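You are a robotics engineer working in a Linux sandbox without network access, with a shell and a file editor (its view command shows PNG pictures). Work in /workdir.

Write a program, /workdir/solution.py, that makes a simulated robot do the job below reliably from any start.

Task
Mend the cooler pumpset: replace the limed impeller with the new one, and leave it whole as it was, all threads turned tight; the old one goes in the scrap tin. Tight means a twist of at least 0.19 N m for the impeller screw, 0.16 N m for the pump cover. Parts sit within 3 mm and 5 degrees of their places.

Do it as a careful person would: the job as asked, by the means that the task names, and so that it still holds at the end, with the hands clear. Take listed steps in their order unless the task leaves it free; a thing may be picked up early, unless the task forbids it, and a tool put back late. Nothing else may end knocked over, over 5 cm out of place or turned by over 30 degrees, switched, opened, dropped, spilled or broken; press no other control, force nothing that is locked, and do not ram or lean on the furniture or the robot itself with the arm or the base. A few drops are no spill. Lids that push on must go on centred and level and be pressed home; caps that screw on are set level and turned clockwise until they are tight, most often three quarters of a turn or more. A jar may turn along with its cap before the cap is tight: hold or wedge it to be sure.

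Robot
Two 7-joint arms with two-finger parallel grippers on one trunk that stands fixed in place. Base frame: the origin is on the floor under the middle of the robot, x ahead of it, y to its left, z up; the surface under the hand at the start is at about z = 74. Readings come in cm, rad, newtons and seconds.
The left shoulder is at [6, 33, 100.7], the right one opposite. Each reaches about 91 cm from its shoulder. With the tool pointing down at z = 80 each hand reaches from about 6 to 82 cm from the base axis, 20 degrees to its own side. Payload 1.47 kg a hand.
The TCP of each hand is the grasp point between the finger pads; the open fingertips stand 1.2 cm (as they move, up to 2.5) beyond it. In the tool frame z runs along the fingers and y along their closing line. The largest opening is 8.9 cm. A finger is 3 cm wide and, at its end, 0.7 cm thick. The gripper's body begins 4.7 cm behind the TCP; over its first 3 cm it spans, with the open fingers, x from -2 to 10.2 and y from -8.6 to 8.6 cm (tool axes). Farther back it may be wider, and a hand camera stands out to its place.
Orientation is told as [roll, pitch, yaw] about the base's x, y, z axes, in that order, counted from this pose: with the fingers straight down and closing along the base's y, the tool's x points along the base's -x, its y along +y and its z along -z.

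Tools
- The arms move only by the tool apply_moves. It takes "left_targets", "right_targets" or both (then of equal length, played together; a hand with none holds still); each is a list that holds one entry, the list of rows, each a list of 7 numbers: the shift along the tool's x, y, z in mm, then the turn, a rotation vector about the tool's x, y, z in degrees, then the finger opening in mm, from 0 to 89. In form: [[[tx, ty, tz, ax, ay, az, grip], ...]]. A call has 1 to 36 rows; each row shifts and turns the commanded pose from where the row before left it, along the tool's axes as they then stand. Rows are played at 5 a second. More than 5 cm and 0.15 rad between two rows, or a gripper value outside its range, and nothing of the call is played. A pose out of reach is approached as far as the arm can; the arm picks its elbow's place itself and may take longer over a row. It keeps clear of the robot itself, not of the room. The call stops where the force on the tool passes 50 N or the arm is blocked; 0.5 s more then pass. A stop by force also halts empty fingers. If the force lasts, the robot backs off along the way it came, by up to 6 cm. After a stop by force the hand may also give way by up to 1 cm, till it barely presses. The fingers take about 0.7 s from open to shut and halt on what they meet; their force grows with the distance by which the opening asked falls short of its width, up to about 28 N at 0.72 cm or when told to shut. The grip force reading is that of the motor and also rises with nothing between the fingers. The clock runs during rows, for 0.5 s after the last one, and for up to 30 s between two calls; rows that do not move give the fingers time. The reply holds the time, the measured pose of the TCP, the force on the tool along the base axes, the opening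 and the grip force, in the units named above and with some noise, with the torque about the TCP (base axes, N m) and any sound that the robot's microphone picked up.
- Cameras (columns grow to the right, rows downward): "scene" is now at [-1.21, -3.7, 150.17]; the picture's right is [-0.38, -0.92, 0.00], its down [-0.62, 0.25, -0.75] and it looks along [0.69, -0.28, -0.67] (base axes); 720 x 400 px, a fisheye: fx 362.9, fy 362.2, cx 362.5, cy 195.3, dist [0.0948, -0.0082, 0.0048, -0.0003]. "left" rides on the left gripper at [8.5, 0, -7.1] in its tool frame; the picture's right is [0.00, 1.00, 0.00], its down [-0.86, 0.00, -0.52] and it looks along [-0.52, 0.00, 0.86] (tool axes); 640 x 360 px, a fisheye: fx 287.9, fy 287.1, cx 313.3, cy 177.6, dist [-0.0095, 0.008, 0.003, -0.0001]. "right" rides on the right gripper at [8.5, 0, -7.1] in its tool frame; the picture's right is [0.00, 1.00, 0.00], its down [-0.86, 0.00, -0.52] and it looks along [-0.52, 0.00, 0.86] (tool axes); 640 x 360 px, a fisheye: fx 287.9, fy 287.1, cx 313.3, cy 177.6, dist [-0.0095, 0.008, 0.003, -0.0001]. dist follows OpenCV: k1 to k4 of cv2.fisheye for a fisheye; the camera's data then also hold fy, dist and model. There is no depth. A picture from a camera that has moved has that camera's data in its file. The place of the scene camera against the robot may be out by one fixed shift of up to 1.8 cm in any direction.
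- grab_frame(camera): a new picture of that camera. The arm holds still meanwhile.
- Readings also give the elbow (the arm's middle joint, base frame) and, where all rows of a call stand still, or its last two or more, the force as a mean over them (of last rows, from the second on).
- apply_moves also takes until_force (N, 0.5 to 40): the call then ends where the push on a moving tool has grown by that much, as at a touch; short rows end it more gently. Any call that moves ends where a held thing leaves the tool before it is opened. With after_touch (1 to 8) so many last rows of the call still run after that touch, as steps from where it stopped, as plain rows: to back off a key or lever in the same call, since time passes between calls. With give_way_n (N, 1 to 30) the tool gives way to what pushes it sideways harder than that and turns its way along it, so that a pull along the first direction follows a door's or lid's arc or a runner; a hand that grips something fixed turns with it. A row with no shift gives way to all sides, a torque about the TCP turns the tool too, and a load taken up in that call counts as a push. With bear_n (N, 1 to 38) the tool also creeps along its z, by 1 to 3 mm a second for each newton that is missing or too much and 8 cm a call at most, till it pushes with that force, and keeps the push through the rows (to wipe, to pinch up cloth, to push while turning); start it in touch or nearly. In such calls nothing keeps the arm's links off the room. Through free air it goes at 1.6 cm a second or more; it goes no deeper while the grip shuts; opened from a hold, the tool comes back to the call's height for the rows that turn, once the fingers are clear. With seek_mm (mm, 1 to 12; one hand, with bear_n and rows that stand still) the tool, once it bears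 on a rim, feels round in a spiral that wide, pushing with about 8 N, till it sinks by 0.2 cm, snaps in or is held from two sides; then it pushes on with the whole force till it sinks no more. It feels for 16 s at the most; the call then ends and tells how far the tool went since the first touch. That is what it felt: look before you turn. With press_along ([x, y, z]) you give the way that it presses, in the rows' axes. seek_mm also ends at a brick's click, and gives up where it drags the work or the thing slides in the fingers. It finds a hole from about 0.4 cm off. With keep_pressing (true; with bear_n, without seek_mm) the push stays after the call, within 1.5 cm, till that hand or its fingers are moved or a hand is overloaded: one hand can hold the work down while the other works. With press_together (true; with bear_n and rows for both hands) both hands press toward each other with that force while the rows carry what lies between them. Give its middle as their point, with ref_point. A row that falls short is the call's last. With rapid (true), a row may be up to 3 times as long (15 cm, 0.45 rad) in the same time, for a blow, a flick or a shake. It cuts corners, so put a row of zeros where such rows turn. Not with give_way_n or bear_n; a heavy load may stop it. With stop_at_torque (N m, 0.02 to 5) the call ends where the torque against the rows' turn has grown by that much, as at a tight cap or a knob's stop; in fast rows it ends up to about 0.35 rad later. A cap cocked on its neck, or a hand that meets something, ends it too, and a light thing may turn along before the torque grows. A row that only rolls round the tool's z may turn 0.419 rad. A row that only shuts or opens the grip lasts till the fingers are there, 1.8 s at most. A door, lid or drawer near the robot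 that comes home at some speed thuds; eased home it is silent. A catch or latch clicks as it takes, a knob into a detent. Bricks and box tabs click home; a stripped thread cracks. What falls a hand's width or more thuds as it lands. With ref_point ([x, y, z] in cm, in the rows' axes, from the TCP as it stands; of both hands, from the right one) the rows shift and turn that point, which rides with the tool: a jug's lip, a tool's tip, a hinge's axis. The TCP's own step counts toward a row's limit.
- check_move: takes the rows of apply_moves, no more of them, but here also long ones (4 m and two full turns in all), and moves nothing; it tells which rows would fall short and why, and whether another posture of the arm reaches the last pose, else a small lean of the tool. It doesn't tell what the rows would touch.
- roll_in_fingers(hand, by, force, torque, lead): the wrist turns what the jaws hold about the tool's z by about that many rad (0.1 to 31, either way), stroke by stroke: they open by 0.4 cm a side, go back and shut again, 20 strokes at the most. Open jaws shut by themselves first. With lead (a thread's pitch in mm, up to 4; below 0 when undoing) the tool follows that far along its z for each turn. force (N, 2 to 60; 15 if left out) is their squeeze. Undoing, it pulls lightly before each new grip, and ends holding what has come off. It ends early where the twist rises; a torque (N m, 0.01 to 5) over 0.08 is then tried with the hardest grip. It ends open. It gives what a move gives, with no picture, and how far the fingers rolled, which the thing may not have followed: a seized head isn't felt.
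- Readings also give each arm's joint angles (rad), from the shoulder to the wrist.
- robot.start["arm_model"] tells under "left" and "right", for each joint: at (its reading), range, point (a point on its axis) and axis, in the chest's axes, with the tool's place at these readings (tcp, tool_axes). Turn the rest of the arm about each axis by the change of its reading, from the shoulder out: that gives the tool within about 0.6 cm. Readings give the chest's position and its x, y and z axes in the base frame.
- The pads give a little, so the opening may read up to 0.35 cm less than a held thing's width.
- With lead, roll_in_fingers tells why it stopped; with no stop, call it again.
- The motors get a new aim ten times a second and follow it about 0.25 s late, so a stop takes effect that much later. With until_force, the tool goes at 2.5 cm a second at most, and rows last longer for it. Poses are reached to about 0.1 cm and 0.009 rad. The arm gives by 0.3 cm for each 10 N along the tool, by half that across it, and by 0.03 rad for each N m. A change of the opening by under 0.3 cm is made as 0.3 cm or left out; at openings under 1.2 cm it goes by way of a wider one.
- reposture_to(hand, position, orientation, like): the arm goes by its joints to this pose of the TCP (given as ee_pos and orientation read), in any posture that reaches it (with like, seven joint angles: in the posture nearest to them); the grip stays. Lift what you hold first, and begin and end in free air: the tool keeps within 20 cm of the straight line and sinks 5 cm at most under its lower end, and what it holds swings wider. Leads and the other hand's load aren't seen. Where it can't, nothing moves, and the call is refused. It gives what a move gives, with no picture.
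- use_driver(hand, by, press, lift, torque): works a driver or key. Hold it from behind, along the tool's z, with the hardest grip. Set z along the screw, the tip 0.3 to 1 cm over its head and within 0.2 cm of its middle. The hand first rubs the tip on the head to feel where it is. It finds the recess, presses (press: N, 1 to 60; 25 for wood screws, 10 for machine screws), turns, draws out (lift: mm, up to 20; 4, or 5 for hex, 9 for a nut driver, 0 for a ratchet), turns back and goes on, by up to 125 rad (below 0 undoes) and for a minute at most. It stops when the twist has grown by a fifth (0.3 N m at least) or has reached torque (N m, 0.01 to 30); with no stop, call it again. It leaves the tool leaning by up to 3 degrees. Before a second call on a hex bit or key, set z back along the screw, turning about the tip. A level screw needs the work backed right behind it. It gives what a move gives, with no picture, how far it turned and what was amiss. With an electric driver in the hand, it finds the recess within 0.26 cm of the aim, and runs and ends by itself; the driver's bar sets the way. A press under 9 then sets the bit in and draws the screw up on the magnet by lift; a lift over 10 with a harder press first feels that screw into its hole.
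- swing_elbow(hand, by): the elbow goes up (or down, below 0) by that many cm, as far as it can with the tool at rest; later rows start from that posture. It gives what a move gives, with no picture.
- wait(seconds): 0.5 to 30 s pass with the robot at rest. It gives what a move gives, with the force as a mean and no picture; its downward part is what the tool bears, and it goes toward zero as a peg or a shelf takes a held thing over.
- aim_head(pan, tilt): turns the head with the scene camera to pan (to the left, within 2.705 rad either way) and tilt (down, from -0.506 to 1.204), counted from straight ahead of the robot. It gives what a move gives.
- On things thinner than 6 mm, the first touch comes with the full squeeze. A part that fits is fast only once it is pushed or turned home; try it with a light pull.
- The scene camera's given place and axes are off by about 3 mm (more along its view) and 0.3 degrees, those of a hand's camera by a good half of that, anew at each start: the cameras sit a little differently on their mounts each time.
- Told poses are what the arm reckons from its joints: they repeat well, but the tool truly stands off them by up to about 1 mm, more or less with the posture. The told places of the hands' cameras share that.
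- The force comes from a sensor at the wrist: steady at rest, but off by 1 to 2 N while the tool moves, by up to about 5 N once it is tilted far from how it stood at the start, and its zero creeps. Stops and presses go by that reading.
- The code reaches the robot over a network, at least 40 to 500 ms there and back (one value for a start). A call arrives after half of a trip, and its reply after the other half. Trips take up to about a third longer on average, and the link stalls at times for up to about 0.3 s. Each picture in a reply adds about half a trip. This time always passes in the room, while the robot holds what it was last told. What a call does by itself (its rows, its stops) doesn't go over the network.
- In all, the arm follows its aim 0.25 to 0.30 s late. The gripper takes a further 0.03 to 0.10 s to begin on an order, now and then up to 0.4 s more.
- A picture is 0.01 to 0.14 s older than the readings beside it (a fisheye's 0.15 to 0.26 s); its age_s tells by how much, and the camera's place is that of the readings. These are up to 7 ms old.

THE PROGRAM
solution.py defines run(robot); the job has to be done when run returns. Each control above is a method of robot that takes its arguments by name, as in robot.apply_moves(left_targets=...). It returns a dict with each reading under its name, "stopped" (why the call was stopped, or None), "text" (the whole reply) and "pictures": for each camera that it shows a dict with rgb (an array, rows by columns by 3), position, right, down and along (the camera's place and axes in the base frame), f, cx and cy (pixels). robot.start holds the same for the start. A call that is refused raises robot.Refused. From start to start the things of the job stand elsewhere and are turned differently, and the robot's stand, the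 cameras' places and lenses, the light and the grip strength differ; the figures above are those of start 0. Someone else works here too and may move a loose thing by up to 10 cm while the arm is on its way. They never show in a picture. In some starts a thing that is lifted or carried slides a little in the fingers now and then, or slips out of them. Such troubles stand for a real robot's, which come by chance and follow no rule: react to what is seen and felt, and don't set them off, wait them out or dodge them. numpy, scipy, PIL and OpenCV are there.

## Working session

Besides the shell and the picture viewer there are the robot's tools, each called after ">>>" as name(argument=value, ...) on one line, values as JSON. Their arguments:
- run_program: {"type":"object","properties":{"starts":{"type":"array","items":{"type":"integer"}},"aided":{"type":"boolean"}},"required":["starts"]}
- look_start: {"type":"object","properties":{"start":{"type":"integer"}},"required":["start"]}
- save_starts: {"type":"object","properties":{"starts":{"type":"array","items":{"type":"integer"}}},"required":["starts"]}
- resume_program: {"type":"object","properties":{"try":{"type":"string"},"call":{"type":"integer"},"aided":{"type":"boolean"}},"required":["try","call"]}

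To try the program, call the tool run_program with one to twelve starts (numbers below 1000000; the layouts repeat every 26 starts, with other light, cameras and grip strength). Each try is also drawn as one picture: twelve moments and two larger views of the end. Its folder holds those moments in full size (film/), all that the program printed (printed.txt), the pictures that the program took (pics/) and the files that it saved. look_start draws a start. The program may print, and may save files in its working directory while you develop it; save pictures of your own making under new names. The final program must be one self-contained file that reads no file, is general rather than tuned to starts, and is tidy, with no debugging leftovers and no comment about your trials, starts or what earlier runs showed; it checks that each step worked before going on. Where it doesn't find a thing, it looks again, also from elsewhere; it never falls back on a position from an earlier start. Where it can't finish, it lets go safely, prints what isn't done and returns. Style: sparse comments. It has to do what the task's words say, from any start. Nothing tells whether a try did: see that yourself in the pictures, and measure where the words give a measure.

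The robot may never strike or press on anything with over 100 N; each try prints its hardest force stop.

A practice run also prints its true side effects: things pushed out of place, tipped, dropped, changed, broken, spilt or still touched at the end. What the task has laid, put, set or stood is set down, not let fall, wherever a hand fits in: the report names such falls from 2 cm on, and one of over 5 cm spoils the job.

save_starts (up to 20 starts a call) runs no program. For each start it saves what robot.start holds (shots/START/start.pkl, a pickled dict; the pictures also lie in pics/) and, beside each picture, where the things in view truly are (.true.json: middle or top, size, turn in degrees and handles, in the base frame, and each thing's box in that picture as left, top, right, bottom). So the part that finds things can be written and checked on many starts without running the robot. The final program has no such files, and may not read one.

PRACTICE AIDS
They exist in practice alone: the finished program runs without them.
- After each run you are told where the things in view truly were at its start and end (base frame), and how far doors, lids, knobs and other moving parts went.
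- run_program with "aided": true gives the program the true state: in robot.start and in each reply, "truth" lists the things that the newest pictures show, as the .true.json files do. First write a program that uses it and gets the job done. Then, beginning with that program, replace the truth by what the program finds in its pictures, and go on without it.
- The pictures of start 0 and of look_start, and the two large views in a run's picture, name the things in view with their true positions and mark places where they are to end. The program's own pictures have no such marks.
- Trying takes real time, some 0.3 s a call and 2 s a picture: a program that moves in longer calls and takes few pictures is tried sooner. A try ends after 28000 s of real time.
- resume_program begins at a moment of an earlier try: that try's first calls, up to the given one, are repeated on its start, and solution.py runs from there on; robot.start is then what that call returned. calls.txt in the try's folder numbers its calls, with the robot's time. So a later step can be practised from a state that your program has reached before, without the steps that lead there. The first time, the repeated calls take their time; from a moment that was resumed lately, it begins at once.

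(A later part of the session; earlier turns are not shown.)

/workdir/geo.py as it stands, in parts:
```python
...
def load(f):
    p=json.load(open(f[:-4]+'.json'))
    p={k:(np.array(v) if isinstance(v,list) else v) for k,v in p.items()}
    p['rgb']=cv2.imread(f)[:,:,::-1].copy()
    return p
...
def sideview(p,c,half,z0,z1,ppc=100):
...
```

View /workdir/v/a.png

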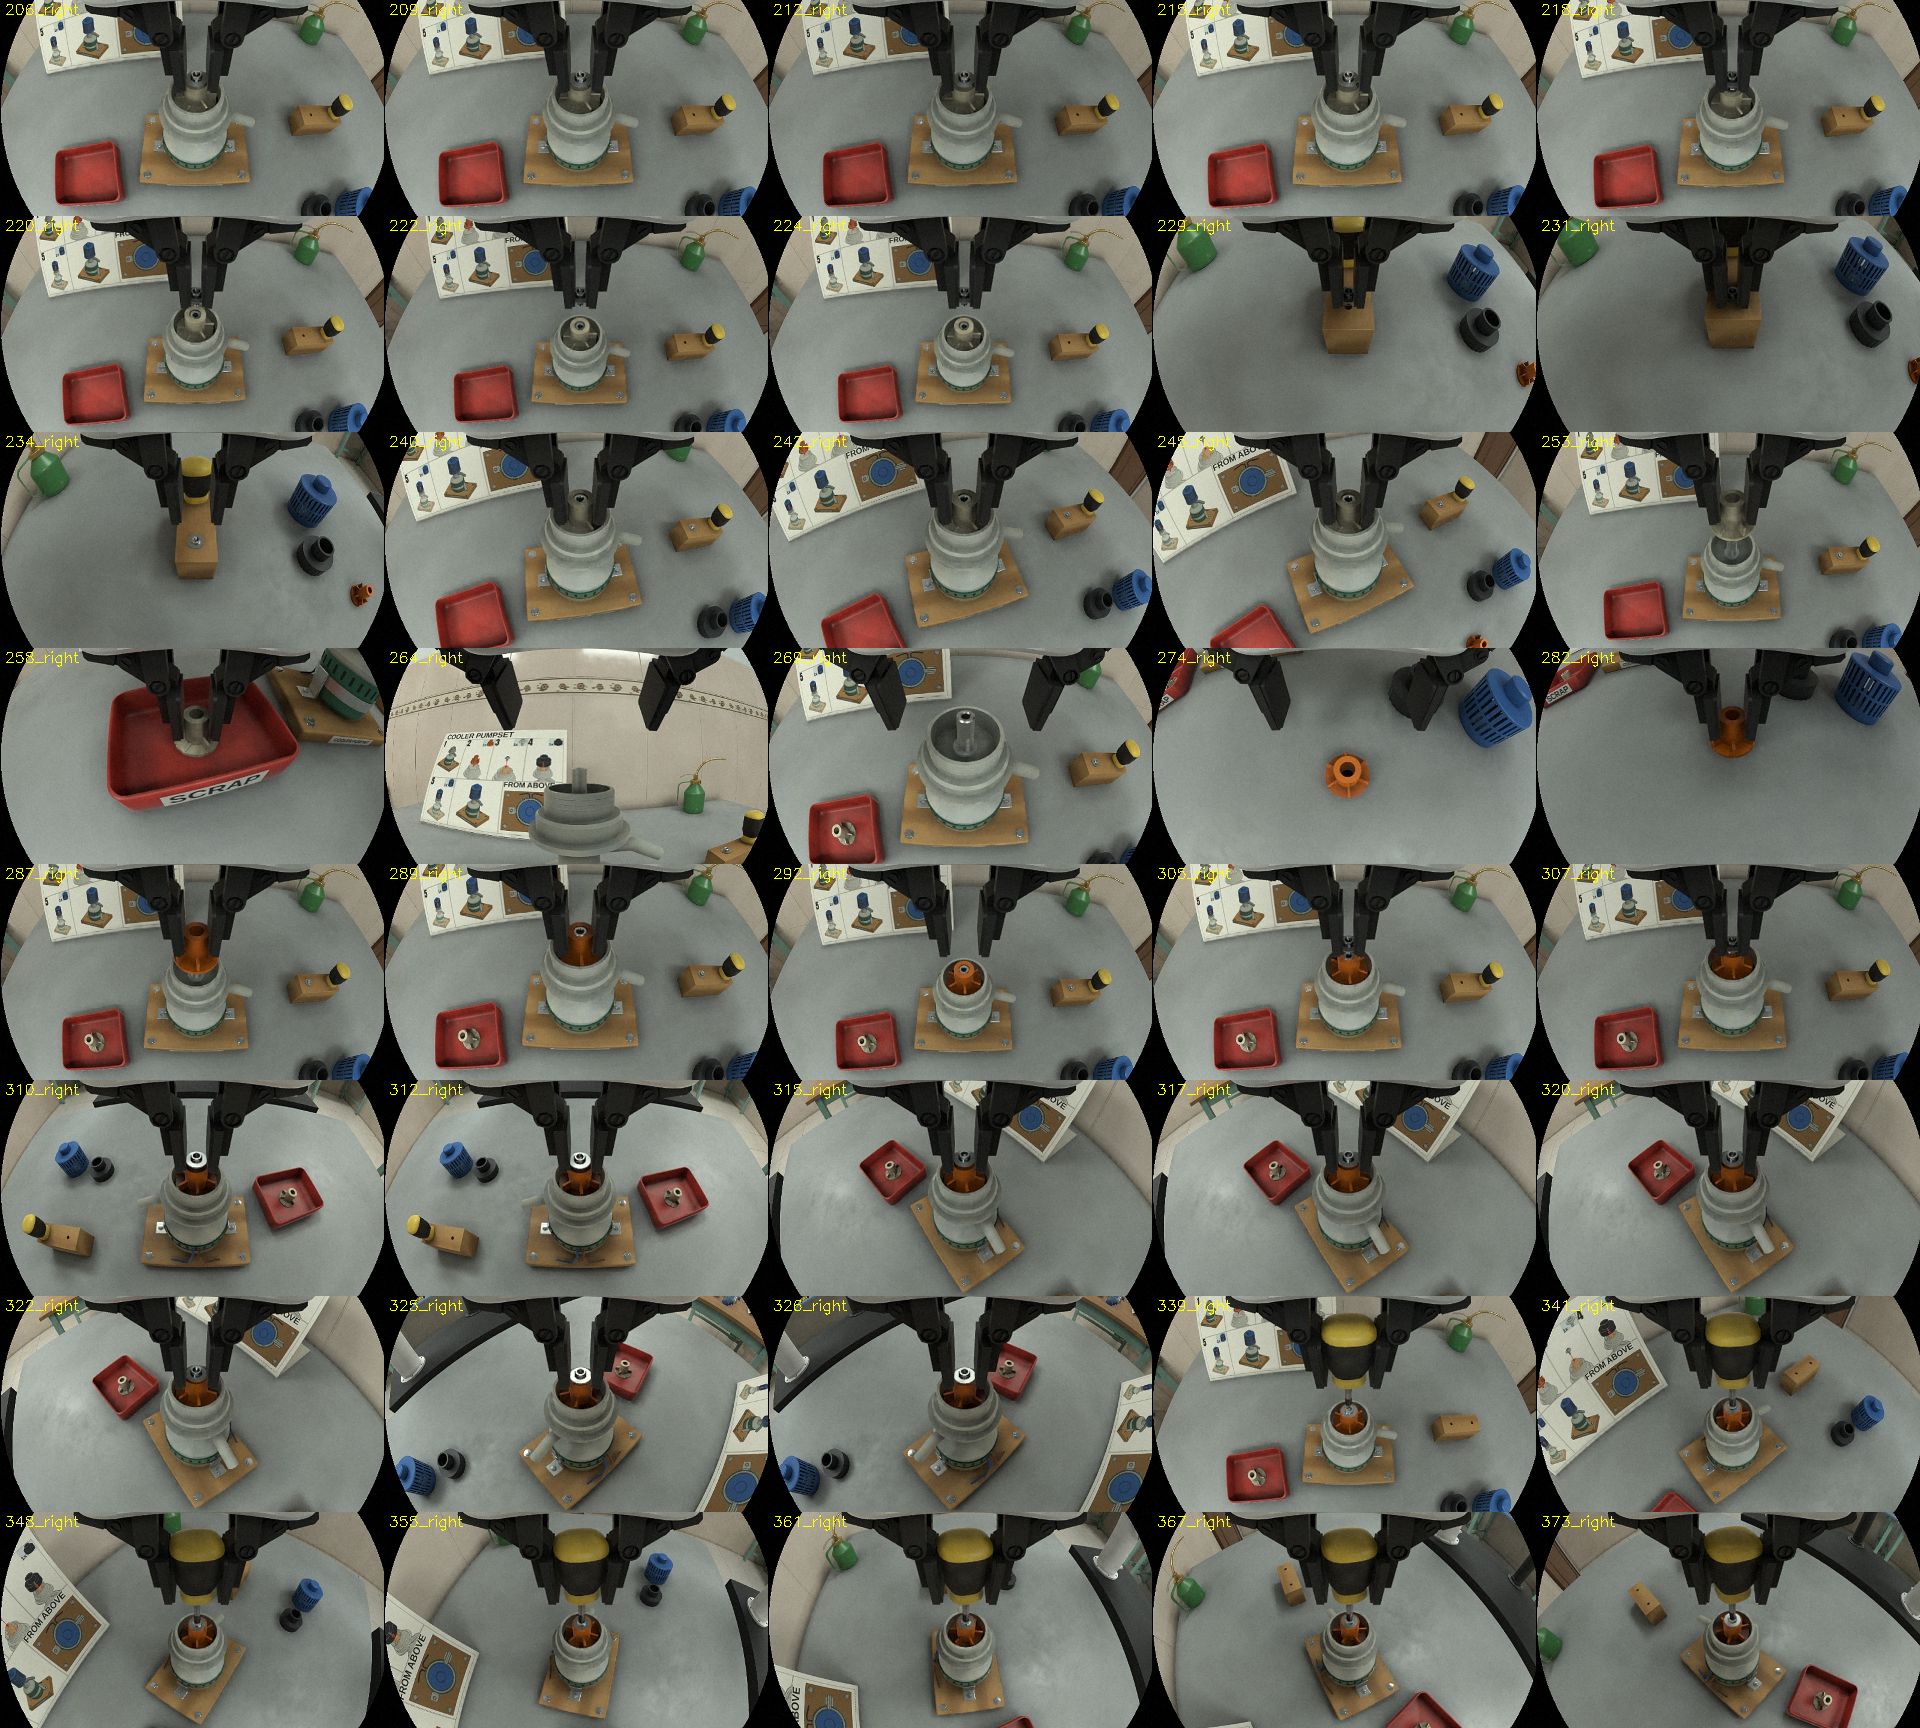

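```bash
cd /workdir && for r in 010 011 012; do echo == $r; sed -n '/^def run/,$p' runs/${r}_start0/solution.py; cut -c1-220 runs/${r}_start0/printed.txt; done
```

```text
== 010
def run(robot):
    b = Bot(robot)
    h='right'; b.grip[h]=0
    b.go(h, [65, -15, 99], down(0))
    b.go(h, [69, -25, 90], down(-45))
    b.go(h, [69, -26, 83.4], down(-90)); b.go(h, [69, -26, 83.2], down(-90)); b.show(h); tr(b,h,['impeller screw'])
    b.go(h, [69, -26, 81], down(-90), step=0.1, until_force=2); b.show(h,'in'); tr(b,h,['impeller screw'])
    b.hand(h,20)
    b.go(h, [69, -26, 86], down(-90));  tr(b,h,['impeller screw'])
    b.go(h, [69, -25, 98], down(-45))
    b.go(h, [65, -5, 98], down(0), grip=32)
    b.go(h, [65, -5, 93.1], down(0), step=1); b.show(h)
    b.hand(h,0); b.show(h,'grip')
    for i in range(3):
        b.call('apply_moves', right_targets=[[[0,0,0,0,0,4,0]]*2]); b.show(h,'turn'); tr(b,h,['limed'])
    b.go(h, [65, -5, 93.1], down(0))
    for i in range(5):
        b.call('apply_moves', right_targets=[[[0,0,-1,0,0,0,0]]*3]); b.show(h,'pull')
    b.go(h, [65, -5, 98], down(0), step=1); b.show(h); tr(b,h,['limed'])
    b.go(h, [58, -5, 96], down(0))
    b.go(h, [58.8, 13.2, 90], down(0)); b.show(h)
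    b.go(h, [58.8, 13.2, 80], down(0)); b.show(h)
    b.go(h, [58.8, 13.2, 77], down(0), step=0.15, until_force=2); b.show(h,'tin'); tr(b,h,['limed'])
    b.hand(h,35)
    b.go(h, [55, 10, 92], down(0))
    b.go(h, [52, -5, 100], down(0,-59), grip=89)
    b.go(h, [64, -5, 96], down(0,-59)); b.hand(h,89); tr(b,h,['limed'])
    b.go(h, [60, -5, 100], down(0))
    b.go(h, [67, -5, 91], down(0)); b.hand(h,89); tr(b,h,['limed'])
    b.go(h, [65, -5, 98], down(0))
    b.go(h, [48, -19, 98], down(0))
    b.go(h, [48, -19, 79], down(0,15)); b.hand(h,89); tr(b,h,['new'])
    b.go(h, [43.8, -19, 84], down(0))
4  t 551.1 [69.02, -25.98, 83.11] [  0.    -0.11 -89.9 ] F [-0.4, 0.1, -0.6] T [-0.03, -0.03, 0.0] w 0.88 27.5 stop None
   T impeller screw [69.0, -26.0, 80.2] [1.6, 1.6, 1.6] -37.0 0 [79.4, 81.0]
6 in t 555.6 [69.07, -25.98, 81.65] [  0.    -0.11 -89.9 ] F [-0.1, 0.2, -0.3] T [-0.05, -0.02, 0.0] w 0.88 28.0 stop stopped in row 18 (right hand): the force on the tool changed by as much as was asked; the commanded p
   T impeller screw [69.1, -26.0, 78.7] [1.6, 1.6, 1.6] -37.0 0 [77.9, 79.5]
   T impeller screw [69.1, -26.0, 78.7] [1.6, 1.6, 1.6] -37.0 0 [77.9, 79.5]
13  t 564.1 [64.98, -5.04, 93.06] [0.17 0.11 0.  ] F [-0.1, 0.2, -0.4] T [-0.04, 0.01, 0.0] w 3.23 0.0 stop None
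14 grip t 565.4 [64.88, -5.0, 93.05] [0.17 0.11 0.  ] F [-0.2, 0.0, -0.5] T [-0.03, -0.01, 0.0] w 1.88 27.8 stop None
15 turn t 566.5 [64.9, -4.99, 93.05] [ 0.17  0.11 -8.19] F [-0.4, 0.4, -0.5] T [-0.02, -0.01, 0.01] w 1.88 27.6 stop None
   T limed impeller [65.0, -5.0, 90.3] [3.7, 3.7, 2.8] -98.0 0 [88.9, 91.7]
17 turn t 567.8 [64.89, -4.99, 93.05] [  0.23   0.11 -16.21] F [-0.5, 0.7, -0.6] T [-0.03, -0.01, 0.01] w 1.88 27.6 stop None
   T limed impeller [65.0, -5.0, 90.3] [3.7, 3.7, 2.8] -106.0 0 [88.9, 91.7]
19 turn t 569.1 [64.91, -4.95, 93.08] [  0.17   0.17 -24.12] F [-2.0, 0.8, -0.3] T [-0.03, 0.02, 0.0] w 1.88 27.5 stop None
   T limed impeller [65.0, -5.0, 90.3] [3.7, 3.7, 2.8] -114.0 0 [88.9, 91.7]
22 pull t 572.1 [64.89, -5.03, 93.33] [ 0.06  0.11 -0.11] F [-2.7, 1.3, -1.5] T [-0.02, 0.04, 0.0] w 1.88 27.4 stop None
23 pull t 573.4 [64.88, -5.0, 93.61] [ 0.06  0.11 -0.11] F [-2.7, 1.4, -1.6] T [0.0, 0.05, 0.01] w 1.88 28.4 stop None
24 pull t 574.7 [64.9, -5.01, 93.92] [ 0.06  0.11 -0.11] F [-3.3, 1.2, -1.6] T [0.0, 0.06, 0.0] w 1.88 28.7 stop None
25 pull t 576.0 [64.92, -4.99, 94.23] [ 0.06  0.11 -0.11] F [-3.0, 1.4, -1.5] T [-0.01, 0.08, 0.02] w 1.88 28.3 stop None
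26 pull t 577.2 [64.91, -5.04, 94.57] [ 0.06  0.11 -0.11] F [-3.1, 1.2, -1.7] T [0.0, 0.01, 0.01] w 1.88 28.2 stop None
27  t 578.7 [65.07, -5.03, 98.02] [ 0.   -0.11 -0.17] F [-0.4, -0.1, -0.9] T [0.0, -0.05, 0.01] w 1.88 27.5 stop None
   T limed impeller [65.2, -5.0, 95.3] [3.7, 3.7, 2.8] -90.0 1 [93.9, 96.8]
30  t 582.5 [58.81, 13.27, 89.93] [-0.11  0.    0.29] F [-0.4, 0.4, -0.8] T [-0.07, -0.03, 0.01] w 1.88 27.9 stop None
31  t 584.1 [58.87, 13.11, 80.0] [ 0.   -0.11 -0.29] F [-0.2, 0.1, -1.0] T [-0.02, -0.01, 0.01] w 1.88 27.6 stop None
32 tin t 587.4 [58.85, 13.15, 78.61] [ 0.   -0.11 -0.17] F [-0.3, 0.1, -0.2] T [-0.04, -0.04, 0.01] w 1.88 28.1 stop stopped in row 13 (right hand): the force on the tool changed by as much as was asked; the commanded po
   T limed impeller [59.0, 13.2, 75.8] [3.7, 3.7, 2.8] -90.0 1 [74.4, 77.3]
   T limed impeller [59.0, 13.2, 75.8] [3.7, 3.7, 2.8] -90.0 0 [74.4, 77.2]
   T limed impeller [59.0, 13.2, 75.8] [3.7, 3.7, 2.8] -90.0 0 [74.4, 77.2]
   T new impeller [43.8, -19.0, 75.4] [3.7, 3.7, 2.8] -116.0 0 [74.0, 76.8]
== 011
def run(robot):
    b = Bot(robot)
    h='right'
    b.go(h, [43.8, -19, 80], down(0), grip=35)
    b.go(h, [43.8, -19, 78.1], down(0), step=1); b.hand(h,35); b.show(h)
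    b.hand(h,0); b.show(h,'grip'); tr(b,h,['new'])
    b.go(h, [48, -19, 98], down(0))
    b.go(h, [65, -5, 98], down(0))
    b.go(h, [65, -5, 96.2], down(0), step=0.5); b.hand(h,0); b.show(h); tr(b,h,['new'])
    b.go(h, [65, -5, 92.5], down(0), step=0.15, until_force=3); b.show(h,'on'); tr(b,h,['new'])
    b.hand(h,35)
    b.go(h, [65, -5, 98], down(0), grip=20); tr(b,h,['new'])
    b.go(h, [69, -25, 98], down(-45))
    b.go(h, [69.05, -26, 84], down(-90)); b.hand(h,20)
    b.go(h, [69.05, -26, 81.65], down(-90), step=0.3); b.hand(h,20); b.show(h)
    b.hand(h,0); b.show(h,'grip')
    b.go(h, [69.05, -26, 84], down(-90), step=0.3)
    b.go(h, [69, -25, 98], down(-45))
    b.go(h, [65, -5, 98], down(0))
    b.go(h, [65, -5, 95.7], down(0), step=0.5); b.hand(h,0); b.show(h); tr(b,h,['impeller screw'])
    b.go(h, [65, -5, 94], down(0), step=0.05, until_force=3); b.show(h,'in'); tr(b,h,['impeller screw'])
    for i in range(9):
        r=b.call('roll_in_fingers', hand=h, by=6.28, force=15, lead=0.8); b.show(h,'roll'); extra(r); tr(b,h,['impeller screw','new'])
        if r['stopped']: break
3  t 615.9 [43.85, -18.98, 78.08] [-0.11 -0.11  0.11] F [-0.4, 0.4, -0.6] T [-0.06, -0.04, 0.02] w 3.49 0.0 stop None
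4 grip t 617.2 [43.85, -18.99, 78.08] [-0.11 -0.11  0.  ] F [-0.4, 0.4, -0.6] T [-0.07, -0.03, 0.01] w 1.81 28.4 stop None
   T new impeller [43.8, -19.0, 75.4] [3.7, 3.7, 2.8] -115.0 0 [74.0, 76.8]
9  t 624.1 [64.97, -5.05, 96.08] [ 0.17 -0.11  0.11] F [-0.5, 0.2, -0.8] T [-0.05, -0.05, 0.0] w 1.81 28.0 stop None
   T new impeller [64.9, -5.0, 93.4] [3.7, 3.7, 2.8] -115.0 0 [92.0, 94.8]
11 on t 629.8 [65.01, -5.01, 93.0] [ 0.17 -0.11  0.11] F [-0.5, 0.3, -0.2] T [-0.07, -0.03, 0.01] w 1.81 27.6 stop stopped in row 24 (right hand): the force on the tool changed by as much as was asked; the commanded pose
   T new impeller [65.0, -5.0, 90.3] [3.7, 3.7, 2.8] -115.0 0 [88.9, 91.7]
   T new impeller [65.0, -5.0, 90.3] [3.7, 3.7, 2.8] -115.0 0 [88.9, 91.7]
20  t 640.9 [69.05, -26.01, 81.7] [  0.11  -0.11 -90.18] F [-0.5, 0.4, -0.6] T [-0.06, -0.05, 0.0] w 2.0 0.1 stop None
21 grip t 642.0 [69.05, -26.01, 81.7] [  0.11  -0.11 -90.01] F [-0.5, 0.4, -0.5] T [-0.06, -0.06, 0.0] w 0.88 28.1 stop None
26  t 651.0 [64.98, -4.98, 95.84] [ 0.29 -0.11  0.  ] F [-0.4, 0.3, -0.6] T [-0.05, -0.04, 0.01] w 0.88 28.2 stop None
   T impeller screw [65.0, -5.0, 92.8] [1.6, 1.6, 1.6] 53.0 0 [92.0, 93.7]
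28 in t 655.7 [65.03, -4.98, 94.9] [ 0.17 -0.11  0.  ] F [0.0, 0.2, -0.6] T [-0.06, -0.03, 0.0] w 0.88 28.3 stop stopped in row 19 (right hand): the force on the tool changed by as much as was asked; the commanded pose n
   T impeller screw [65.0, -5.0, 91.9] [1.6, 1.6, 1.6] 55.0 0 [91.1, 92.7]
30 roll t 674.1 [65.01, -4.97, 94.83] [   0.     -0.4  -179.79] F [-0.2, 0.3, -0.6] T [-0.04, -0.01, 0.0] w 1.48 0.1 stop None
   X ['fingers rolled: 6.283', 'strokes: 3'] {'fingers rolled': 6.283, 'strokes': 3}
   T new impeller [65.0, -5.0, 90.3] [3.7, 3.7, 2.8] -115.0 0 [88.9, 91.7]
   T impeller screw [65.0, -5.0, 91.8] [1.6, 1.6, 1.6] 59.0 0 [91.0, 92.6]
32 roll t 701.5 [64.91, -4.92, 94.76] [   0.52   -0.29 -179.79] F [-0.1, 0.1, -0.6] T [-0.02, 0.0, -0.01] w 1.48 0.1 stop None
   X ['fingers rolled: 6.283', 'strokes: 4'] {'fingers rolled': 6.283, 'strokes': 4}
   T new impeller [65.0, -5.0, 90.3] [3.7, 3.7, 2.8] -115.0 0 [88.9, 91.7]
   T impeller screw [65.0, -5.0, 91.7] [1.6, 1.6, 1.6] 61.0 0 [90.9, 92.5]
34 roll t 735.5 [65.02, -5.03, 94.57] [ 0.8   0.4  56.61] F [-0.4, 0.2, -0.8] T [-0.06, -0.03, 0.01] w 1.48 0.0 stop None
   X ['fingers rolled: 6.283', 'strokes: 5'] {'fingers rolled': 6.283, 'strokes': 5}
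   T new impeller [65.0, -5.0, 90.3] [3.7, 3.7, 2.8] -115.0 0 [88.9, 91.7]
   T impeller screw [65.0, -5.0, 91.6] [1.6, 1.6, 1.6] 55.0 0 [90.8, 92.5]
36 roll t 762.0 [65.03, -5.0, 94.49] [ 0.92  0.29 56.49] F [-0.4, 0.2, -1.0] T [-0.04, -0.03, 0.0] w 1.48 0.0 stop None
   X ['fingers rolled: 6.283', 'strokes: 3'] {'fingers rolled': 6.283, 'strokes': 3}
   T new impeller [65.0, -5.0, 90.3] [3.7, 3.7, 2.8] -115.0 0 [88.9, 91.7]
   T impeller screw [65.0, -5.0, 91.6] [1.6, 1.6, 1.6] 60.0 0 [90.8, 92.4]
38 roll t 788.5 [65.02, -5.03, 94.43] [ 1.09  0.4  56.72] F [-0.5, 0.1, -1.1] T [-0.02, -0.05, 0.0] w 1.55 0.0 stop None
   X ['fingers rolled: 6.283', 'strokes: 3'] {'fingers rolled': 6.283, 'strokes': 3}
   T new impeller [65.0, -5.0, 90.3] [3.7, 3.7, 2.8] -115.0 0 [88.9, 91.7]
   T impeller screw [65.0, -5.0, 91.5] [1.6, 1.6, 1.6] 68.0 0 [90.7, 92.3]
40 roll t 815.2 [65.02, -5.1, 94.33] [ 1.09  0.4  56.89] F [-0.6, 0.2, -0.9] T [-0.03, -0.06, -0.01] w 1.48 0.1 stop None
   X ['fingers rolled: 6.283', 'strokes: 3'] {'fingers rolled': 6.283, 'strokes': 3}
   T new impeller [65.0, -5.0, 90.3] [3.7, 3.7, 2.8] -115.0 0 [88.9, 91.7]
   T impeller screw [65.0, -5.0, 91.4] [1.6, 1.6, 1.6] 87.0 0 [90.6, 92.2]
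42 roll t 849.1 [65.0, -4.96, 94.39] [  0.8   -0.97 136.82] F [-0.5, 0.0, -1.0] T [-0.01, -0.04, 0.01] w 1.44 0.2 stop it turns too hard, or the strokes slip, at about 0.13 N m
   X ['fingers rolled: 4.398', 'strokes: 4', 'stopped: it turns too hard, or the strokes slip, at about 0.13 N m'] {'fingers rolled': 4.398, 'strokes': 4}
   T new impeller [65.0, -5.0, 90.3] [3.7, 3.7, 2.8] -116.0 0 [88.9, 91.7]
   T impeller screw [65.0, -5.0, 91.4] [1.6, 1.6, 1.6] 85.0 0 [90.6, 92.2]
== 012
def run(robot):
    b = Bot(robot)
    h='right'
    b.go(h, [65, -5, 99], grip=55); print(b.last['right_joint angles'])
    spin(b,h,-200); print(b.last['right_joint angles'])
    b.go(h, [65, -25, 100], down(0), grip=55)
    b.go(h, [69, -32, 88], down(0))
    b.go(h, [69, -32, 82], down(0), step=1); b.hand(h,55); b.show(h)
    b.hand(h, 0); b.show(h,'grip')
    b.go(h, [69, -32, 90], down(0), step=1)
    b.go(h, [65, -22, 102], down(0))
    b.go(h, [65, -5, 102], down(0))
    b.go(h, [65, -5, 100], down(0), step=0.5); b.show(h); tr(b,h,['impeller screw'])
    r=b.call('use_driver', hand=h, by=6, press=10, lift=4, torque=0.25); b.show(h,'drv'); extra(r); tr(b,h,['impeller screw','new'])
    b.hand(h,0,3); b.show(h,'rest')
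    for i in range(25):
        r=b.call('apply_moves', right_targets=[[[0,0,0,0,0,2,0]]*2+[[0,0,0,0,0,0,0]]*2], bear_n=12, keep_pressing=True); b.show(h,'turn'); 
        if i%5==4: tr(b,h,['impeller screw']); extra(r)
        elif 'sound' in r['text'] or 'crack' in r['text']: extra(r)
[0.464, 0.723, -0.051, 0.939, 0.045, 1.499, 1.176]
[0.182, 0.763, 0.499, 0.942, -0.321, 1.517, -2.159]
6  t 859.8 [68.93, -31.99, 81.94] [-0.17 -0.23  0.11] F [-0.5, 0.1, -0.8] T [-0.02, -0.04, 0.01] w 5.45 0.0 stop None
7 grip t 861.6 [68.93, -31.99, 81.95] [-0.29 -0.34  0.11] F [-0.5, 0.1, -0.8] T [-0.02, -0.04, 0.02] w 3.12 27.6 stop None
11  t 869.5 [64.97, -4.92, 99.97] [0.11 0.29 0.11] F [-0.7, 0.3, -1.7] T [-0.04, -0.09, 0.01] w 3.12 27.8 stop None
   T impeller screw [65.0, -5.0, 91.4] [1.6, 1.6, 1.6] 85.0 0 [90.6, 92.2]
13 drv t 889.9 [65.0, -5.05, 99.13] [  0.57   0.52 -37.93] F [-1.1, 0.0, 0.1] T [-0.01, -0.03, 0.01] w 3.12 27.7 stop the twist has grown
   X ['turned: 0.332', 'stopped: the twist has grown'] {'turned': 0.332}
   T new impeller [65.0, -5.0, 90.3] [3.7, 3.7, 2.8] -116.0 0 [88.9, 91.7]
   T impeller screw [65.0, -5.0, 91.4] [1.6, 1.6, 1.6] 55.0 0 [90.6, 92.2]
15 rest t 891.4 [65.0, -5.05, 99.13] [  0.57   0.52 -37.93] F [-0.8, 0.2, -0.8] T [-0.02, -0.08, 0.01] w 3.12 27.8 stop None
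16 turn t 892.9 [65.01, -5.01, 99.13] [  0.4    0.23 -41.88] F [-3.8, -1.9, 11.5] T [-0.16, 0.12, 0.03] w 3.12 27.4 stop None
17 turn t 894.4 [64.96, -5.04, 99.13] [  0.8    0.11 -45.72] F [-3.5, -1.6, 11.1] T [-0.19, 0.12, 0.16] w 3.12 28.3 stop None
18 turn t 895.9 [65.03, -5.08, 99.13] [  0.8    0.17 -49.68] F [-2.9, -1.8, 11.0] T [-0.15, 0.07, 0.23] w 3.12 28.0 stop None
19 turn t 897.3 [65.07, -5.06, 99.1] [  0.57   0.17 -53.4 ] F [-3.2, -2.6, 11.6] T [-0.26, 0.07, 0.29] w 3.12 28.1 stop None
20 turn t 898.8 [65.05, -5.04, 99.1] [  0.69  -0.23 -57.41] F [-2.2, -2.5, 11.0] T [-0.22, -0.02, 0.37] w 3.12 28.4 stop None
   T impeller screw [65.0, -5.0, 91.4] [1.6, 1.6, 1.6] 44.0 0 [90.6, 92.2]
   X ["right joints allow a turn about the tool's z of: [4.887, -1.571]"] {}
22 turn t 900.5 [65.02, -5.09, 99.11] [ 9.200e-01  6.000e-02 -6.131e+01] F [-2.1, -2.3, 11.0] T [-0.21, 0.03, 0.31] w 3.08 27.3 stop None
23 turn t 902.0 [65.06, -5.08, 99.11] [  0.69   0.4  -65.32] F [-3.2, -2.1, 10.8] T [-0.22, 0.08, 0.35] w 3.08 26.9 stop None
24 turn t 903.5 [65.07, -5.07, 99.11] [  0.69   0.4  -69.39] F [-3.1, -1.8, 11.7] T [-0.18, 0.12, 0.41] w 3.08 27.1 stop None
25 turn t 904.9 [65.05, -5.07, 99.1] [  1.03   0.4  -73.28] F [-2.3, -1.4, 11.1] T [-0.18, 0.04, 0.42] w 3.08 26.6 stop None
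26 turn t 906.4 [65.07, -5.03, 99.09] [  0.8    0.34 -77.18] F [-2.9, -2.0, 11.8] T [-0.22, 0.1, 0.44] w 3.08 27.2 stop None
   T impeller screw [65.0, -5.0, 91.4] [1.6, 1.6, 1.6] 27.0 0 [90.6, 92.2]
   X ["right joints allow a turn about the tool's z of: [4.538, -1.92]"] {}
28 turn t 908.1 [65.1, -5.06, 99.09] [  0.52   0.69 -81.3 ] F [-2.8, -1.8, 10.9] T [-0.21, 0.07, 0.53] w 3.08 26.6 stop None
29 turn t 909.6 [65.09, -5.04, 99.08] [  0.57   0.63 -85.31] F [-2.8, -1.7, 10.8] T [-0.21, 0.05, 0.51] w 3.08 26.9 stop None
30 turn t 911.1 [65.11, -5.05, 99.08] [  0.4    0.69 -89.21] F [-3.2, -1.9, 11.0] T [-0.2, 0.05, 0.57] w 3.08 27.6 stop None
31 turn t 912.5 [65.07, -5.02, 99.08] [  0.8    0.57 -92.99] F [-2.0, -1.6, 12.3] T [-0.18, 0.03, 0.56] w 3.08 27.4 stop None
32 turn t 914.0 [65.13, -5.02, 99.06] [  0.29   0.69 -96.89] F [-2.1, -2.1, 10.7] T [-0.23, -0.01, 0.62] w 3.08 27.5 stop None
   T impeller screw [65.0, -5.0, 91.4] [1.6, 1.6, 1.6] 9.0 0 [90.6, 92.2]
   X ["right joints allow a turn about the tool's z of: [4.189, -2.269]"] {}
34 turn t 915.8 [65.09, -5.0, 99.06] [   0.57    0.69 -100.78] F [-1.5, -2.0, 11.7] T [-0.22, -0.01, 0.7] w 3.08 27.9 stop None
35 turn t 917.2 [65.13, -5.01, 99.06] [   0.29    0.69 -104.79] F [-2.3, -1.5, 12.0] T [-0.2, 0.04, 0.72] w 3.12 27.3 stop None
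36 turn t 918.7 [65.1, -5.0, 99.05] [   0.46    0.8  -108.69] F [-1.7, -1.8, 11.9] T [-0.21, 0.01, 0.8] w 3.12 27.4 stop None
37 turn t 920.2 [65.14, -5.01, 99.05] [   0.17    0.8  -112.7 ] F [-2.4, -1.8, 12.0] T [-0.21, 0.0, 0.84] w 3.12 28.1 stop None
38 turn t 921.7 [65.11, -5.01, 99.05] [   0.29    0.97 -116.6 ] F [-1.0, -1.4, 11.6] T [-0.15, -0.06, 0.81] w 3.12 28.1 stop None
   T impeller screw [65.0, -5.0, 91.4] [1.6, 1.6, 1.6] -10.0 0 [90.6, 92.2]
   X ["right joints allow a turn about the tool's z of: [3.84, -2.618]"] {}
40 turn t 923.4 [65.09, -5.0, 99.04] [   0.52    1.2  -120.61] F [-0.5, -1.3, 11.3] T [-0.2, -0.07, 0.9] w 3.16 27.6 stop None
41 turn t 924.9 [65.09, -4.97, 99.02] [   0.23    0.8  -124.5 ] F [-1.5, -0.9, 10.5] T [-0.11, -0.02, 0.89] w 3.21 28.0 stop None
42 turn t 926.3 [65.1, -4.94, 99.0] [ 1.100e-01  9.200e-01 -1.284e+02] F [-0.9, -0.9, 10.4] T [-0.09, -0.11, 0.87] w 3.23 28.0 stop None
43 turn t 927.8 [65.11, -4.91, 98.98] [   0.17    0.92 -132.41] F [-0.8, -1.2, 11.5] T [-0.13, -0.09, 0.81] w 3.28 28.3 stop None
44 turn t 929.3 [65.07, -4.9, 98.95] [   0.23    1.09 -136.48] F [-0.4, -0.6, 10.3] T [-0.11, -0.09, 0.77] w 3.36 28.0 stop None
   T impeller screw [65.0, -5.0, 91.4] [1.6, 1.6, 1.6] -21.0 0 [90.6, 92.2]
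   X ["right joints allow a turn about the tool's z of: [3.491, -2.967]"] {}
```

```bash
cd /workdir && mkdir -p src && cat > src/a_vision.py <<'EOF'
"""Replace the impeller of the cooler pumpset. Lengths are in cm, angles in degrees."""
from dataclasses import dataclass, field, replace

import cv2
import numpy as np
from scipy.spatial.transform import Rotation

TABLE = 74.0
UP = np.array([0.0, 0.0, 1.0])
BENCH = ((28.0, 84.0), (-58.0, 58.0))


def unit(v):
    return v / (np.linalg.norm(v, axis=-1, keepdims=True) + 1e-9)


def apart(a, b):
    return float(np.hypot(a[0] - b[0], a[1] - b[1]))


def ramp(v, zero, one):
    return np.clip((v - zero) / (one - zero), 0, 1)


class View:
    """A fisheye picture with its colours taken relative to the grey bench."""

    def __init__(self, picture, hidden=()):
        self.cam = picture
        self.eye = np.array(picture['position'], float)
        self.axes = np.array([picture['right'], picture['down'], picture['along']], float)
        rgb = cv2.GaussianBlur(np.asarray(picture['rgb'], np.float32), (0, 0), 0.8)
        rows, cols = rgb.shape[:2]
        v, u = np.mgrid[:rows, :cols]
        seen = np.uint8(np.hypot(u - picture['cx'], v - picture['cy']) < 1.07 * picture['f'])
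        for points in hidden:
            cv2.fillConvexPoly(seen, cv2.convexHull(np.int32(self.project(points))), 0)
        self.seen = np.float32(seen)
        bench = grid(BENCH, 2.0, TABLE)
        tones = self.sample(rgb, bench)[self.sample(self.seen, bench) > 0.9]
        if len(tones) < 20:
            tones = rgb[seen > 0]
        level = tones.sum(1)
        self.rgb = rgb / np.median(tones[level >= 0.5 * np.percentile(level, 75)], 0)
        self.masks = {}

    def project(self, points):
        x, y, z = np.moveaxis((points - self.eye) @ self.axes.T, -1, 0)
        r = np.hypot(x, y) + 1e-9
        t = np.arctan2(r, z)
        d = t * np.polyval([*self.cam['dist'][::-1], 1.0], np.minimum(t * t, 2.5)) / r
        return np.stack([self.cam['cx'] + self.cam['f'] * d * x, self.cam['cy'] + self.cam['fy'] * d * y], -1)

    def sample(self, image, points):
        uv = np.float32(self.project(points)).reshape(-1, 2)
        padded = np.resize(uv, (len(uv) // 512 + 1, 512, 2))
        values = cv2.remap(image, padded, None, cv2.INTER_LINEAR).reshape(-1, *image.shape[2:])
        return values[:len(uv)].reshape(*points.shape[:-1], *image.shape[2:])

    def mask(self, colour):
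        if colour not in self.masks:
            r, g, b = np.moveaxis(self.rgb + 0.02, -1, 0)
            rg, gb, rb = (r - g) / (r + g), (g - b) / (g + b), (r - b) / (r + b)
            level = (r + g + b) / 3
            terms = {
                'blue': [(rb, -0.12, -0.28), (gb, -0.04, -0.12)],
                'orange': [(rg, 0.17, 0.25), (gb, 0.17, 0.3)],
                'red': [(rg, 0.18, 0.3), (gb, 0.24, 0.14)],
                'yellow': [(gb, 0.16, 0.26), (rg, 0.13, 0.09), (rg, -0.08, -0.02), (g, 0.4, 0.6)],
                'black': [(level, 0.58, 0.42), (abs(rb), 0.25, 0.15), (abs(rg), 0.2, 0.1)],
                'beige': [(rb, 0.035, 0.075), (rb, 0.32, 0.24), (rg, 0.14, 0.09)],
            }[colour]
            self.masks[colour] = np.float32(np.min([ramp(*term) for term in terms], 0))
        return self.masks[colour]

    def match(self, colour, rings, feet, slack, axes=UP):
        """How well a turned body with these (radius, height) rings fills its outline in this colour."""
        radii, heights = np.array(rings, float).T
        feet, axes = feet[:, None], np.broadcast_to(axes, feet.shape)[:, None]
        middle = feet + heights.mean() * axes
        sight = unit(middle - self.eye)
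        across = unit(np.cross(sight, axes + 1e-4))
        angle = (np.arange(20)[:, None] + 0.5) * np.pi / 10
        normal = np.cos(angle) * across + np.sin(angle) * np.cross(across, sight)
        along = np.sum(normal * axes, -1, keepdims=True)
        radial = normal - along * axes
        ring = np.argmax(heights * along + radii * np.linalg.norm(radial, axis=-1, keepdims=True), -1)[..., None]
        edge = feet + heights[ring] * axes + radii[ring] * unit(radial)
        points = np.stack([edge - slack * normal, 0.55 * edge + 0.45 * middle, edge + slack * normal])
        seen = self.sample(self.seen, points).min(0)
        inner, core, outer = self.sample(self.mask(colour), points)
        return np.sum(seen * (0.6 * inner + 0.4 * core - outer), 1) / np.maximum(seen.sum(1), 13)


def grid(area, step, z):
    x, y = np.meshgrid(*(np.arange(low, high + step / 2, step) for low, high in area))
    return np.stack([x.ravel(), y.ravel(), np.full(x.size, z)], -1)


def around(point, radius):
    return [(c - radius, c + radius) for c in point[:2]]


@dataclass(eq=False)
class Part:
    name: str
    looks: list
    radius: float
    height: float
    width: float = 0.0
    grip: float = 0.0
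    seat: float = 0.0
    at: np.ndarray = None

    def score(self, views, feet, slack):
        each = [np.mean([view.match(colour, rings, feet, slack) for colour, rings in self.looks], 0) for view in views]
        return np.sort(each, 0)[-2:].mean(0)

    def fit(self, views, area, z):
        """The best place for the upright part in the area, and its score."""
        step = 0.25 * self.radius
        for slack in (1.1 * step, 0.6 * step, 0.4 * step):
            feet = grid(area, step, z)
            blur = max(np.linalg.norm(view.eye - feet.mean(0)) / view.cam['f'] for view in views)
            scores = self.score(views, feet, max(slack, blur))
            best = feet[np.argmax(scores)]
            area, step = around(best, step), step / 4
        return best, float(scores.max())


def make_parts():
    vanes = [(1.85, 0.0), (1.85, 0.3), (0.92, 2.8)]
    return (
        Part('strainer', [('blue', [(3.45, 0.0), (3.45, 6.0), (1.4, 7.6)])], 3.45, 7.6, 2.8, 8.65, 13.5),
        Part('cover', [('black', [(2.8, 0.0), (2.8, 2.0), (1.5, 3.8)])], 2.8, 3.8, 2.96, 4.8, 14.7),
        Part('limed impeller', [('beige', vanes)], 1.85, 2.8, 1.87, 4.15, 14.9),
        Part('new impeller', [('orange', vanes)], 1.85, 2.8, 1.82, 4.15, 14.9),
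        Part('screw', [], 0.8, 1.6, 0.88, 3.68, 16.6),
        Part('screwdriver', [('yellow', [(1.7, 8.4), (1.4, 9.3)]), ('black', [(1.3, 5.4), (1.7, 8.0)])],
             1.9, 9.35, 3.12, 7.19),
        Part('scrap tin', [('red', [(5.8, 0.0), (6.2, 3.2)])], 8.0, 3.2),
    )


def tip_reach(opening):
    return float(np.interp(opening, [0, 1.5, 3.0, 6.0, 8.9], [2.44, 2.51, 2.5, 2.12, 1.22]))


def finger_hulls(opening):
    """Point sets in the tool frame whose hulls cover the fingers and their links."""
    tip, half = tip_reach(opening), opening / 2
    finger = [(half - 0.2, tip + 0.2), (half + 1.0, tip + 0.2), (half - 0.2, tip - 6.5), (half + 2.2, tip - 6.5)]
    link = [(half, tip - 5.0), (half + 3.2, tip - 5.0), (half + 4.2, tip - 8.0), (0.5, -7.0)]
    return [np.array([(x, side * y, z) for x in (-1.7, 1.7) for y, z in outline])
            for side in (-1, 1) for outline in (finger, link)]
EOF
cat > tv.py <<'EOF'
import pickle,json,time,sys
exec(open('src/a_vision.py').read())
def rpy(r,p,y): return Rotation.from_euler('xyz',[r,p,y]).as_matrix()@np.diag([-1.,1,-1])
P=dict((p.name,p) for p in make_parts())
for s in range(26):
    d=pickle.load(open(f'shots/{s}/start.pkl','rb'))
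    T={}
    for c in ['scene','left','right']:
        for t in json.load(open(f'shots/{s}/pics/000_{c}.true.json'))['things']: T[t['name']]=t
    t0=time.time()
    V=[View(d['pictures']['scene'])]
    for h in ['left','right']:
        R=rpy(*d[h+'_orientation']); p=np.array(d[h+'_ee_pos'])
        V.append(View(d['pictures'][h],[q@R.T+p for q in finger_hulls(d[h+'_grip_width'])]))
    c=np.array(T['pump strainer']['centre'])
    out=[]
    for n,z,tr in [('strainer',87.5,c),('new impeller',74,T['new impeller']['centre']),('screwdriver',74.76,c+[4,-27,0]),('scrap tin',74,T['kpump scrap']['top'])]:
        b,sc=P[n].fit(V,BENCH,z)
        out.append('%s %5.2f %5.2f s=%.2f'%(n[:5],b[0]-tr[0],b[1]-tr[1],sc))
    print(s,' | '.join(out),'%.1fs'%(time.time()-t0))
    if s==0:
        im=np.hstack([np.uint8(np.clip(v.rgb*140*(0.4+0.6*v.seen[...,None])+60*(1-v.seen[...,None]),0,255))[:360] for v in V]); cv2.imwrite('v/a.png',im[:,:,::-1])
EOF
python3 tv.py
```

```text
0 strai  0.09  0.10 s=0.73 | new i  0.01 -0.06 s=0.79 | screw -0.48  0.07 s=0.54 | scrap -0.17 -0.20 s=0.66 3.4s
1 strai  1.17 -0.13 s=0.69 | new i -0.26 -0.21 s=0.74 | screw -0.51 -0.22 s=0.51 | scrap -0.33 -1.25 s=0.62 2.9s
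2 strai -0.29 -0.16 s=0.84 | new i -0.11 -0.15 s=0.75 | screw -0.30 -0.07 s=0.49 | scrap -0.38 -0.48 s=0.67 2.9s
3 strai -0.13 -0.60 s=0.75 | new i -0.39  0.08 s=0.72 | screw -0.71  0.10 s=0.51 | scrap -1.00 -0.52 s=0.72 2.8s
4 strai  0.30 -0.36 s=0.69 | new i  0.27 -0.21 s=0.73 | screw  0.15 -0.35 s=0.45 | scrap -0.10  0.00 s=0.77 3.0s
5 strai -0.02 -0.55 s=0.69 | new i -0.17 -0.85 s=0.67 | screw  0.12 -0.80 s=0.41 | scrap  0.35 -0.90 s=0.73 3.0s
6 strai  0.09  0.08 s=0.65 | new i -0.05 -0.11 s=0.69 | screw -0.18 -0.25 s=0.51 | scrap -0.85 -0.10 s=0.72 3.1s
7 strai -0.34 -0.29 s=0.86 | new i -0.39 -0.26 s=0.76 | screw -0.62  0.40 s=0.25 | scrap  1.20 -1.10 s=0.65 3.1s
8 strai -0.40 -0.39 s=0.87 | new i -0.31 -0.40 s=0.55 | screw -0.42 -0.38 s=0.49 | scrap -0.12 -0.85 s=0.54 3.1s
9 strai -0.56  0.11 s=0.81 | new i -0.03  0.02 s=0.78 | screw -0.24  0.08 s=0.49 | scrap -1.47  0.48 s=0.69 3.2s
10 strai -0.13 -0.31 s=0.87 | new i  0.10 -0.17 s=0.74 | screw -0.27 -0.23 s=0.51 | scrap -0.77 -0.20 s=0.70 3.1s
11 strai -0.72 -0.51 s=0.88 | new i -0.50 -0.57 s=0.73 | screw -0.65 -0.52 s=0.48 | scrap -0.62  0.23 s=0.67 3.1s
12 strai -0.34 -0.28 s=0.92 | new i -0.31 -0.22 s=0.69 | screw -0.30 -0.08 s=0.46 | scrap -0.80 -0.07 s=0.67 3.3s
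13 strai  1.17  0.62 s=0.61 | new i -0.30 -0.03 s=0.41 | screw -0.30  0.14 s=0.51 | scrap  1.47  0.97 s=0.66 3.2s
14 strai  0.03 -0.12 s=0.85 | new i -0.13 -0.16 s=0.74 | screw -0.12 -0.05 s=0.50 | scrap  0.60 -0.70 s=0.69 3.4s
15 strai  0.46  0.30 s=0.87 | new i  0.07 -0.18 s=0.75 | screw  0.09 -0.25 s=0.44 | scrap -0.30  0.55 s=0.63 3.1s
16 strai  0.14  0.07 s=0.65 | new i  0.16 -0.08 s=0.76 | screw  0.12  0.01 s=0.54 | scrap  0.12  0.30 s=0.73 3.1s
17 strai -0.22  0.02 s=0.60 | new i -0.06  0.00 s=0.76 | screw -0.82  0.83 s=0.24 | scrap  0.10 -1.35 s=0.58 2.9s
18 strai -0.61 -0.05 s=0.90 | new i -0.40 -0.07 s=0.74 | screw -0.74  0.05 s=0.52 | scrap -1.05  0.02 s=0.66 3.0s
19 strai -0.18 -0.13 s=0.80 | new i -0.10 -0.16 s=0.74 | screw -0.45  0.35 s=0.25 | scrap -0.20 -0.28 s=0.59 2.8s
20 strai -0.77 -0.48 s=0.90 | new i -0.37 -0.09 s=0.71 | screw -0.62 -0.04 s=0.47 | scrap -0.30 -1.05 s=0.64 3.2s
21 strai -0.24 -0.19 s=0.58 | new i  0.13 -0.39 s=0.69 | screw -1.28  1.27 s=0.36 | scrap  0.65 -0.93 s=0.62 3.3s
22 strai -0.13 -0.17 s=0.80 | new i  0.28 -0.17 s=0.45 | screw -0.24 -0.23 s=0.29 | scrap  2.00 -0.65 s=0.65 3.3s
23 strai -0.07  0.08 s=0.91 | new i -0.26 -0.05 s=0.61 | screw -0.12  0.17 s=0.52 | scrap -0.20 -0.12 s=0.65 3.3s
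24 strai -0.02  0.00 s=0.99 | new i -0.18 -0.02 s=0.75 | screw -0.15 -0.10 s=0.52 | scrap  0.25  0.68 s=0.61 3.1s
25 strai  0.36  0.62 s=0.73 | new i -0.07  0.05 s=0.75 | screw -0.09  0.05 s=0.26 | scrap  0.80 -0.15 s=0.58 3.0s
```

```bash
cd /workdir && cat > tv2.py <<'EOF'
import geo
exec(open('src/a_vision.py').read())
p=geo.load('runs/006_start0/pics/154_right.png')
a=geo.sideview(p,[69,-32],3,78,86,60)
p=geo.load('runs/003_start0/pics/023_right.png')
b=geo.sideview(p,[69,-32],3,78,86,60)
p=geo.load('runs/003_start0/pics/028_right.png')
c=geo.sideview(p,[43.8,-19],3,71,79,60)
top=np.hstack([a,b,c])
rows=[]
for f in ['runs/008_start0/pics/163_right.png','runs/008_start0/pics/172_right.png','runs/011_start0/pics/289_right.png']:
    p=geo.load(f); v=View(p)
    ims=[cv2.cvtColor(np.uint8(v.mask(c)*255),cv2.COLOR_GRAY2BGR) for c in ['yellow','black','beige','orange']]
    rows.append(cv2.resize(np.hstack([p['rgb'][:,:,::-1]]+ims),None,fx=.6,fy=.6))
W=np.vstack(rows)
top=np.pad(top,((0,0),(0,W.shape[1]-top.shape[1]),(0,0)))
cv2.imwrite('v/b.png',np.vstack([top,W]))
EOF
python3 tv2.py
```

```text
(no output)
```

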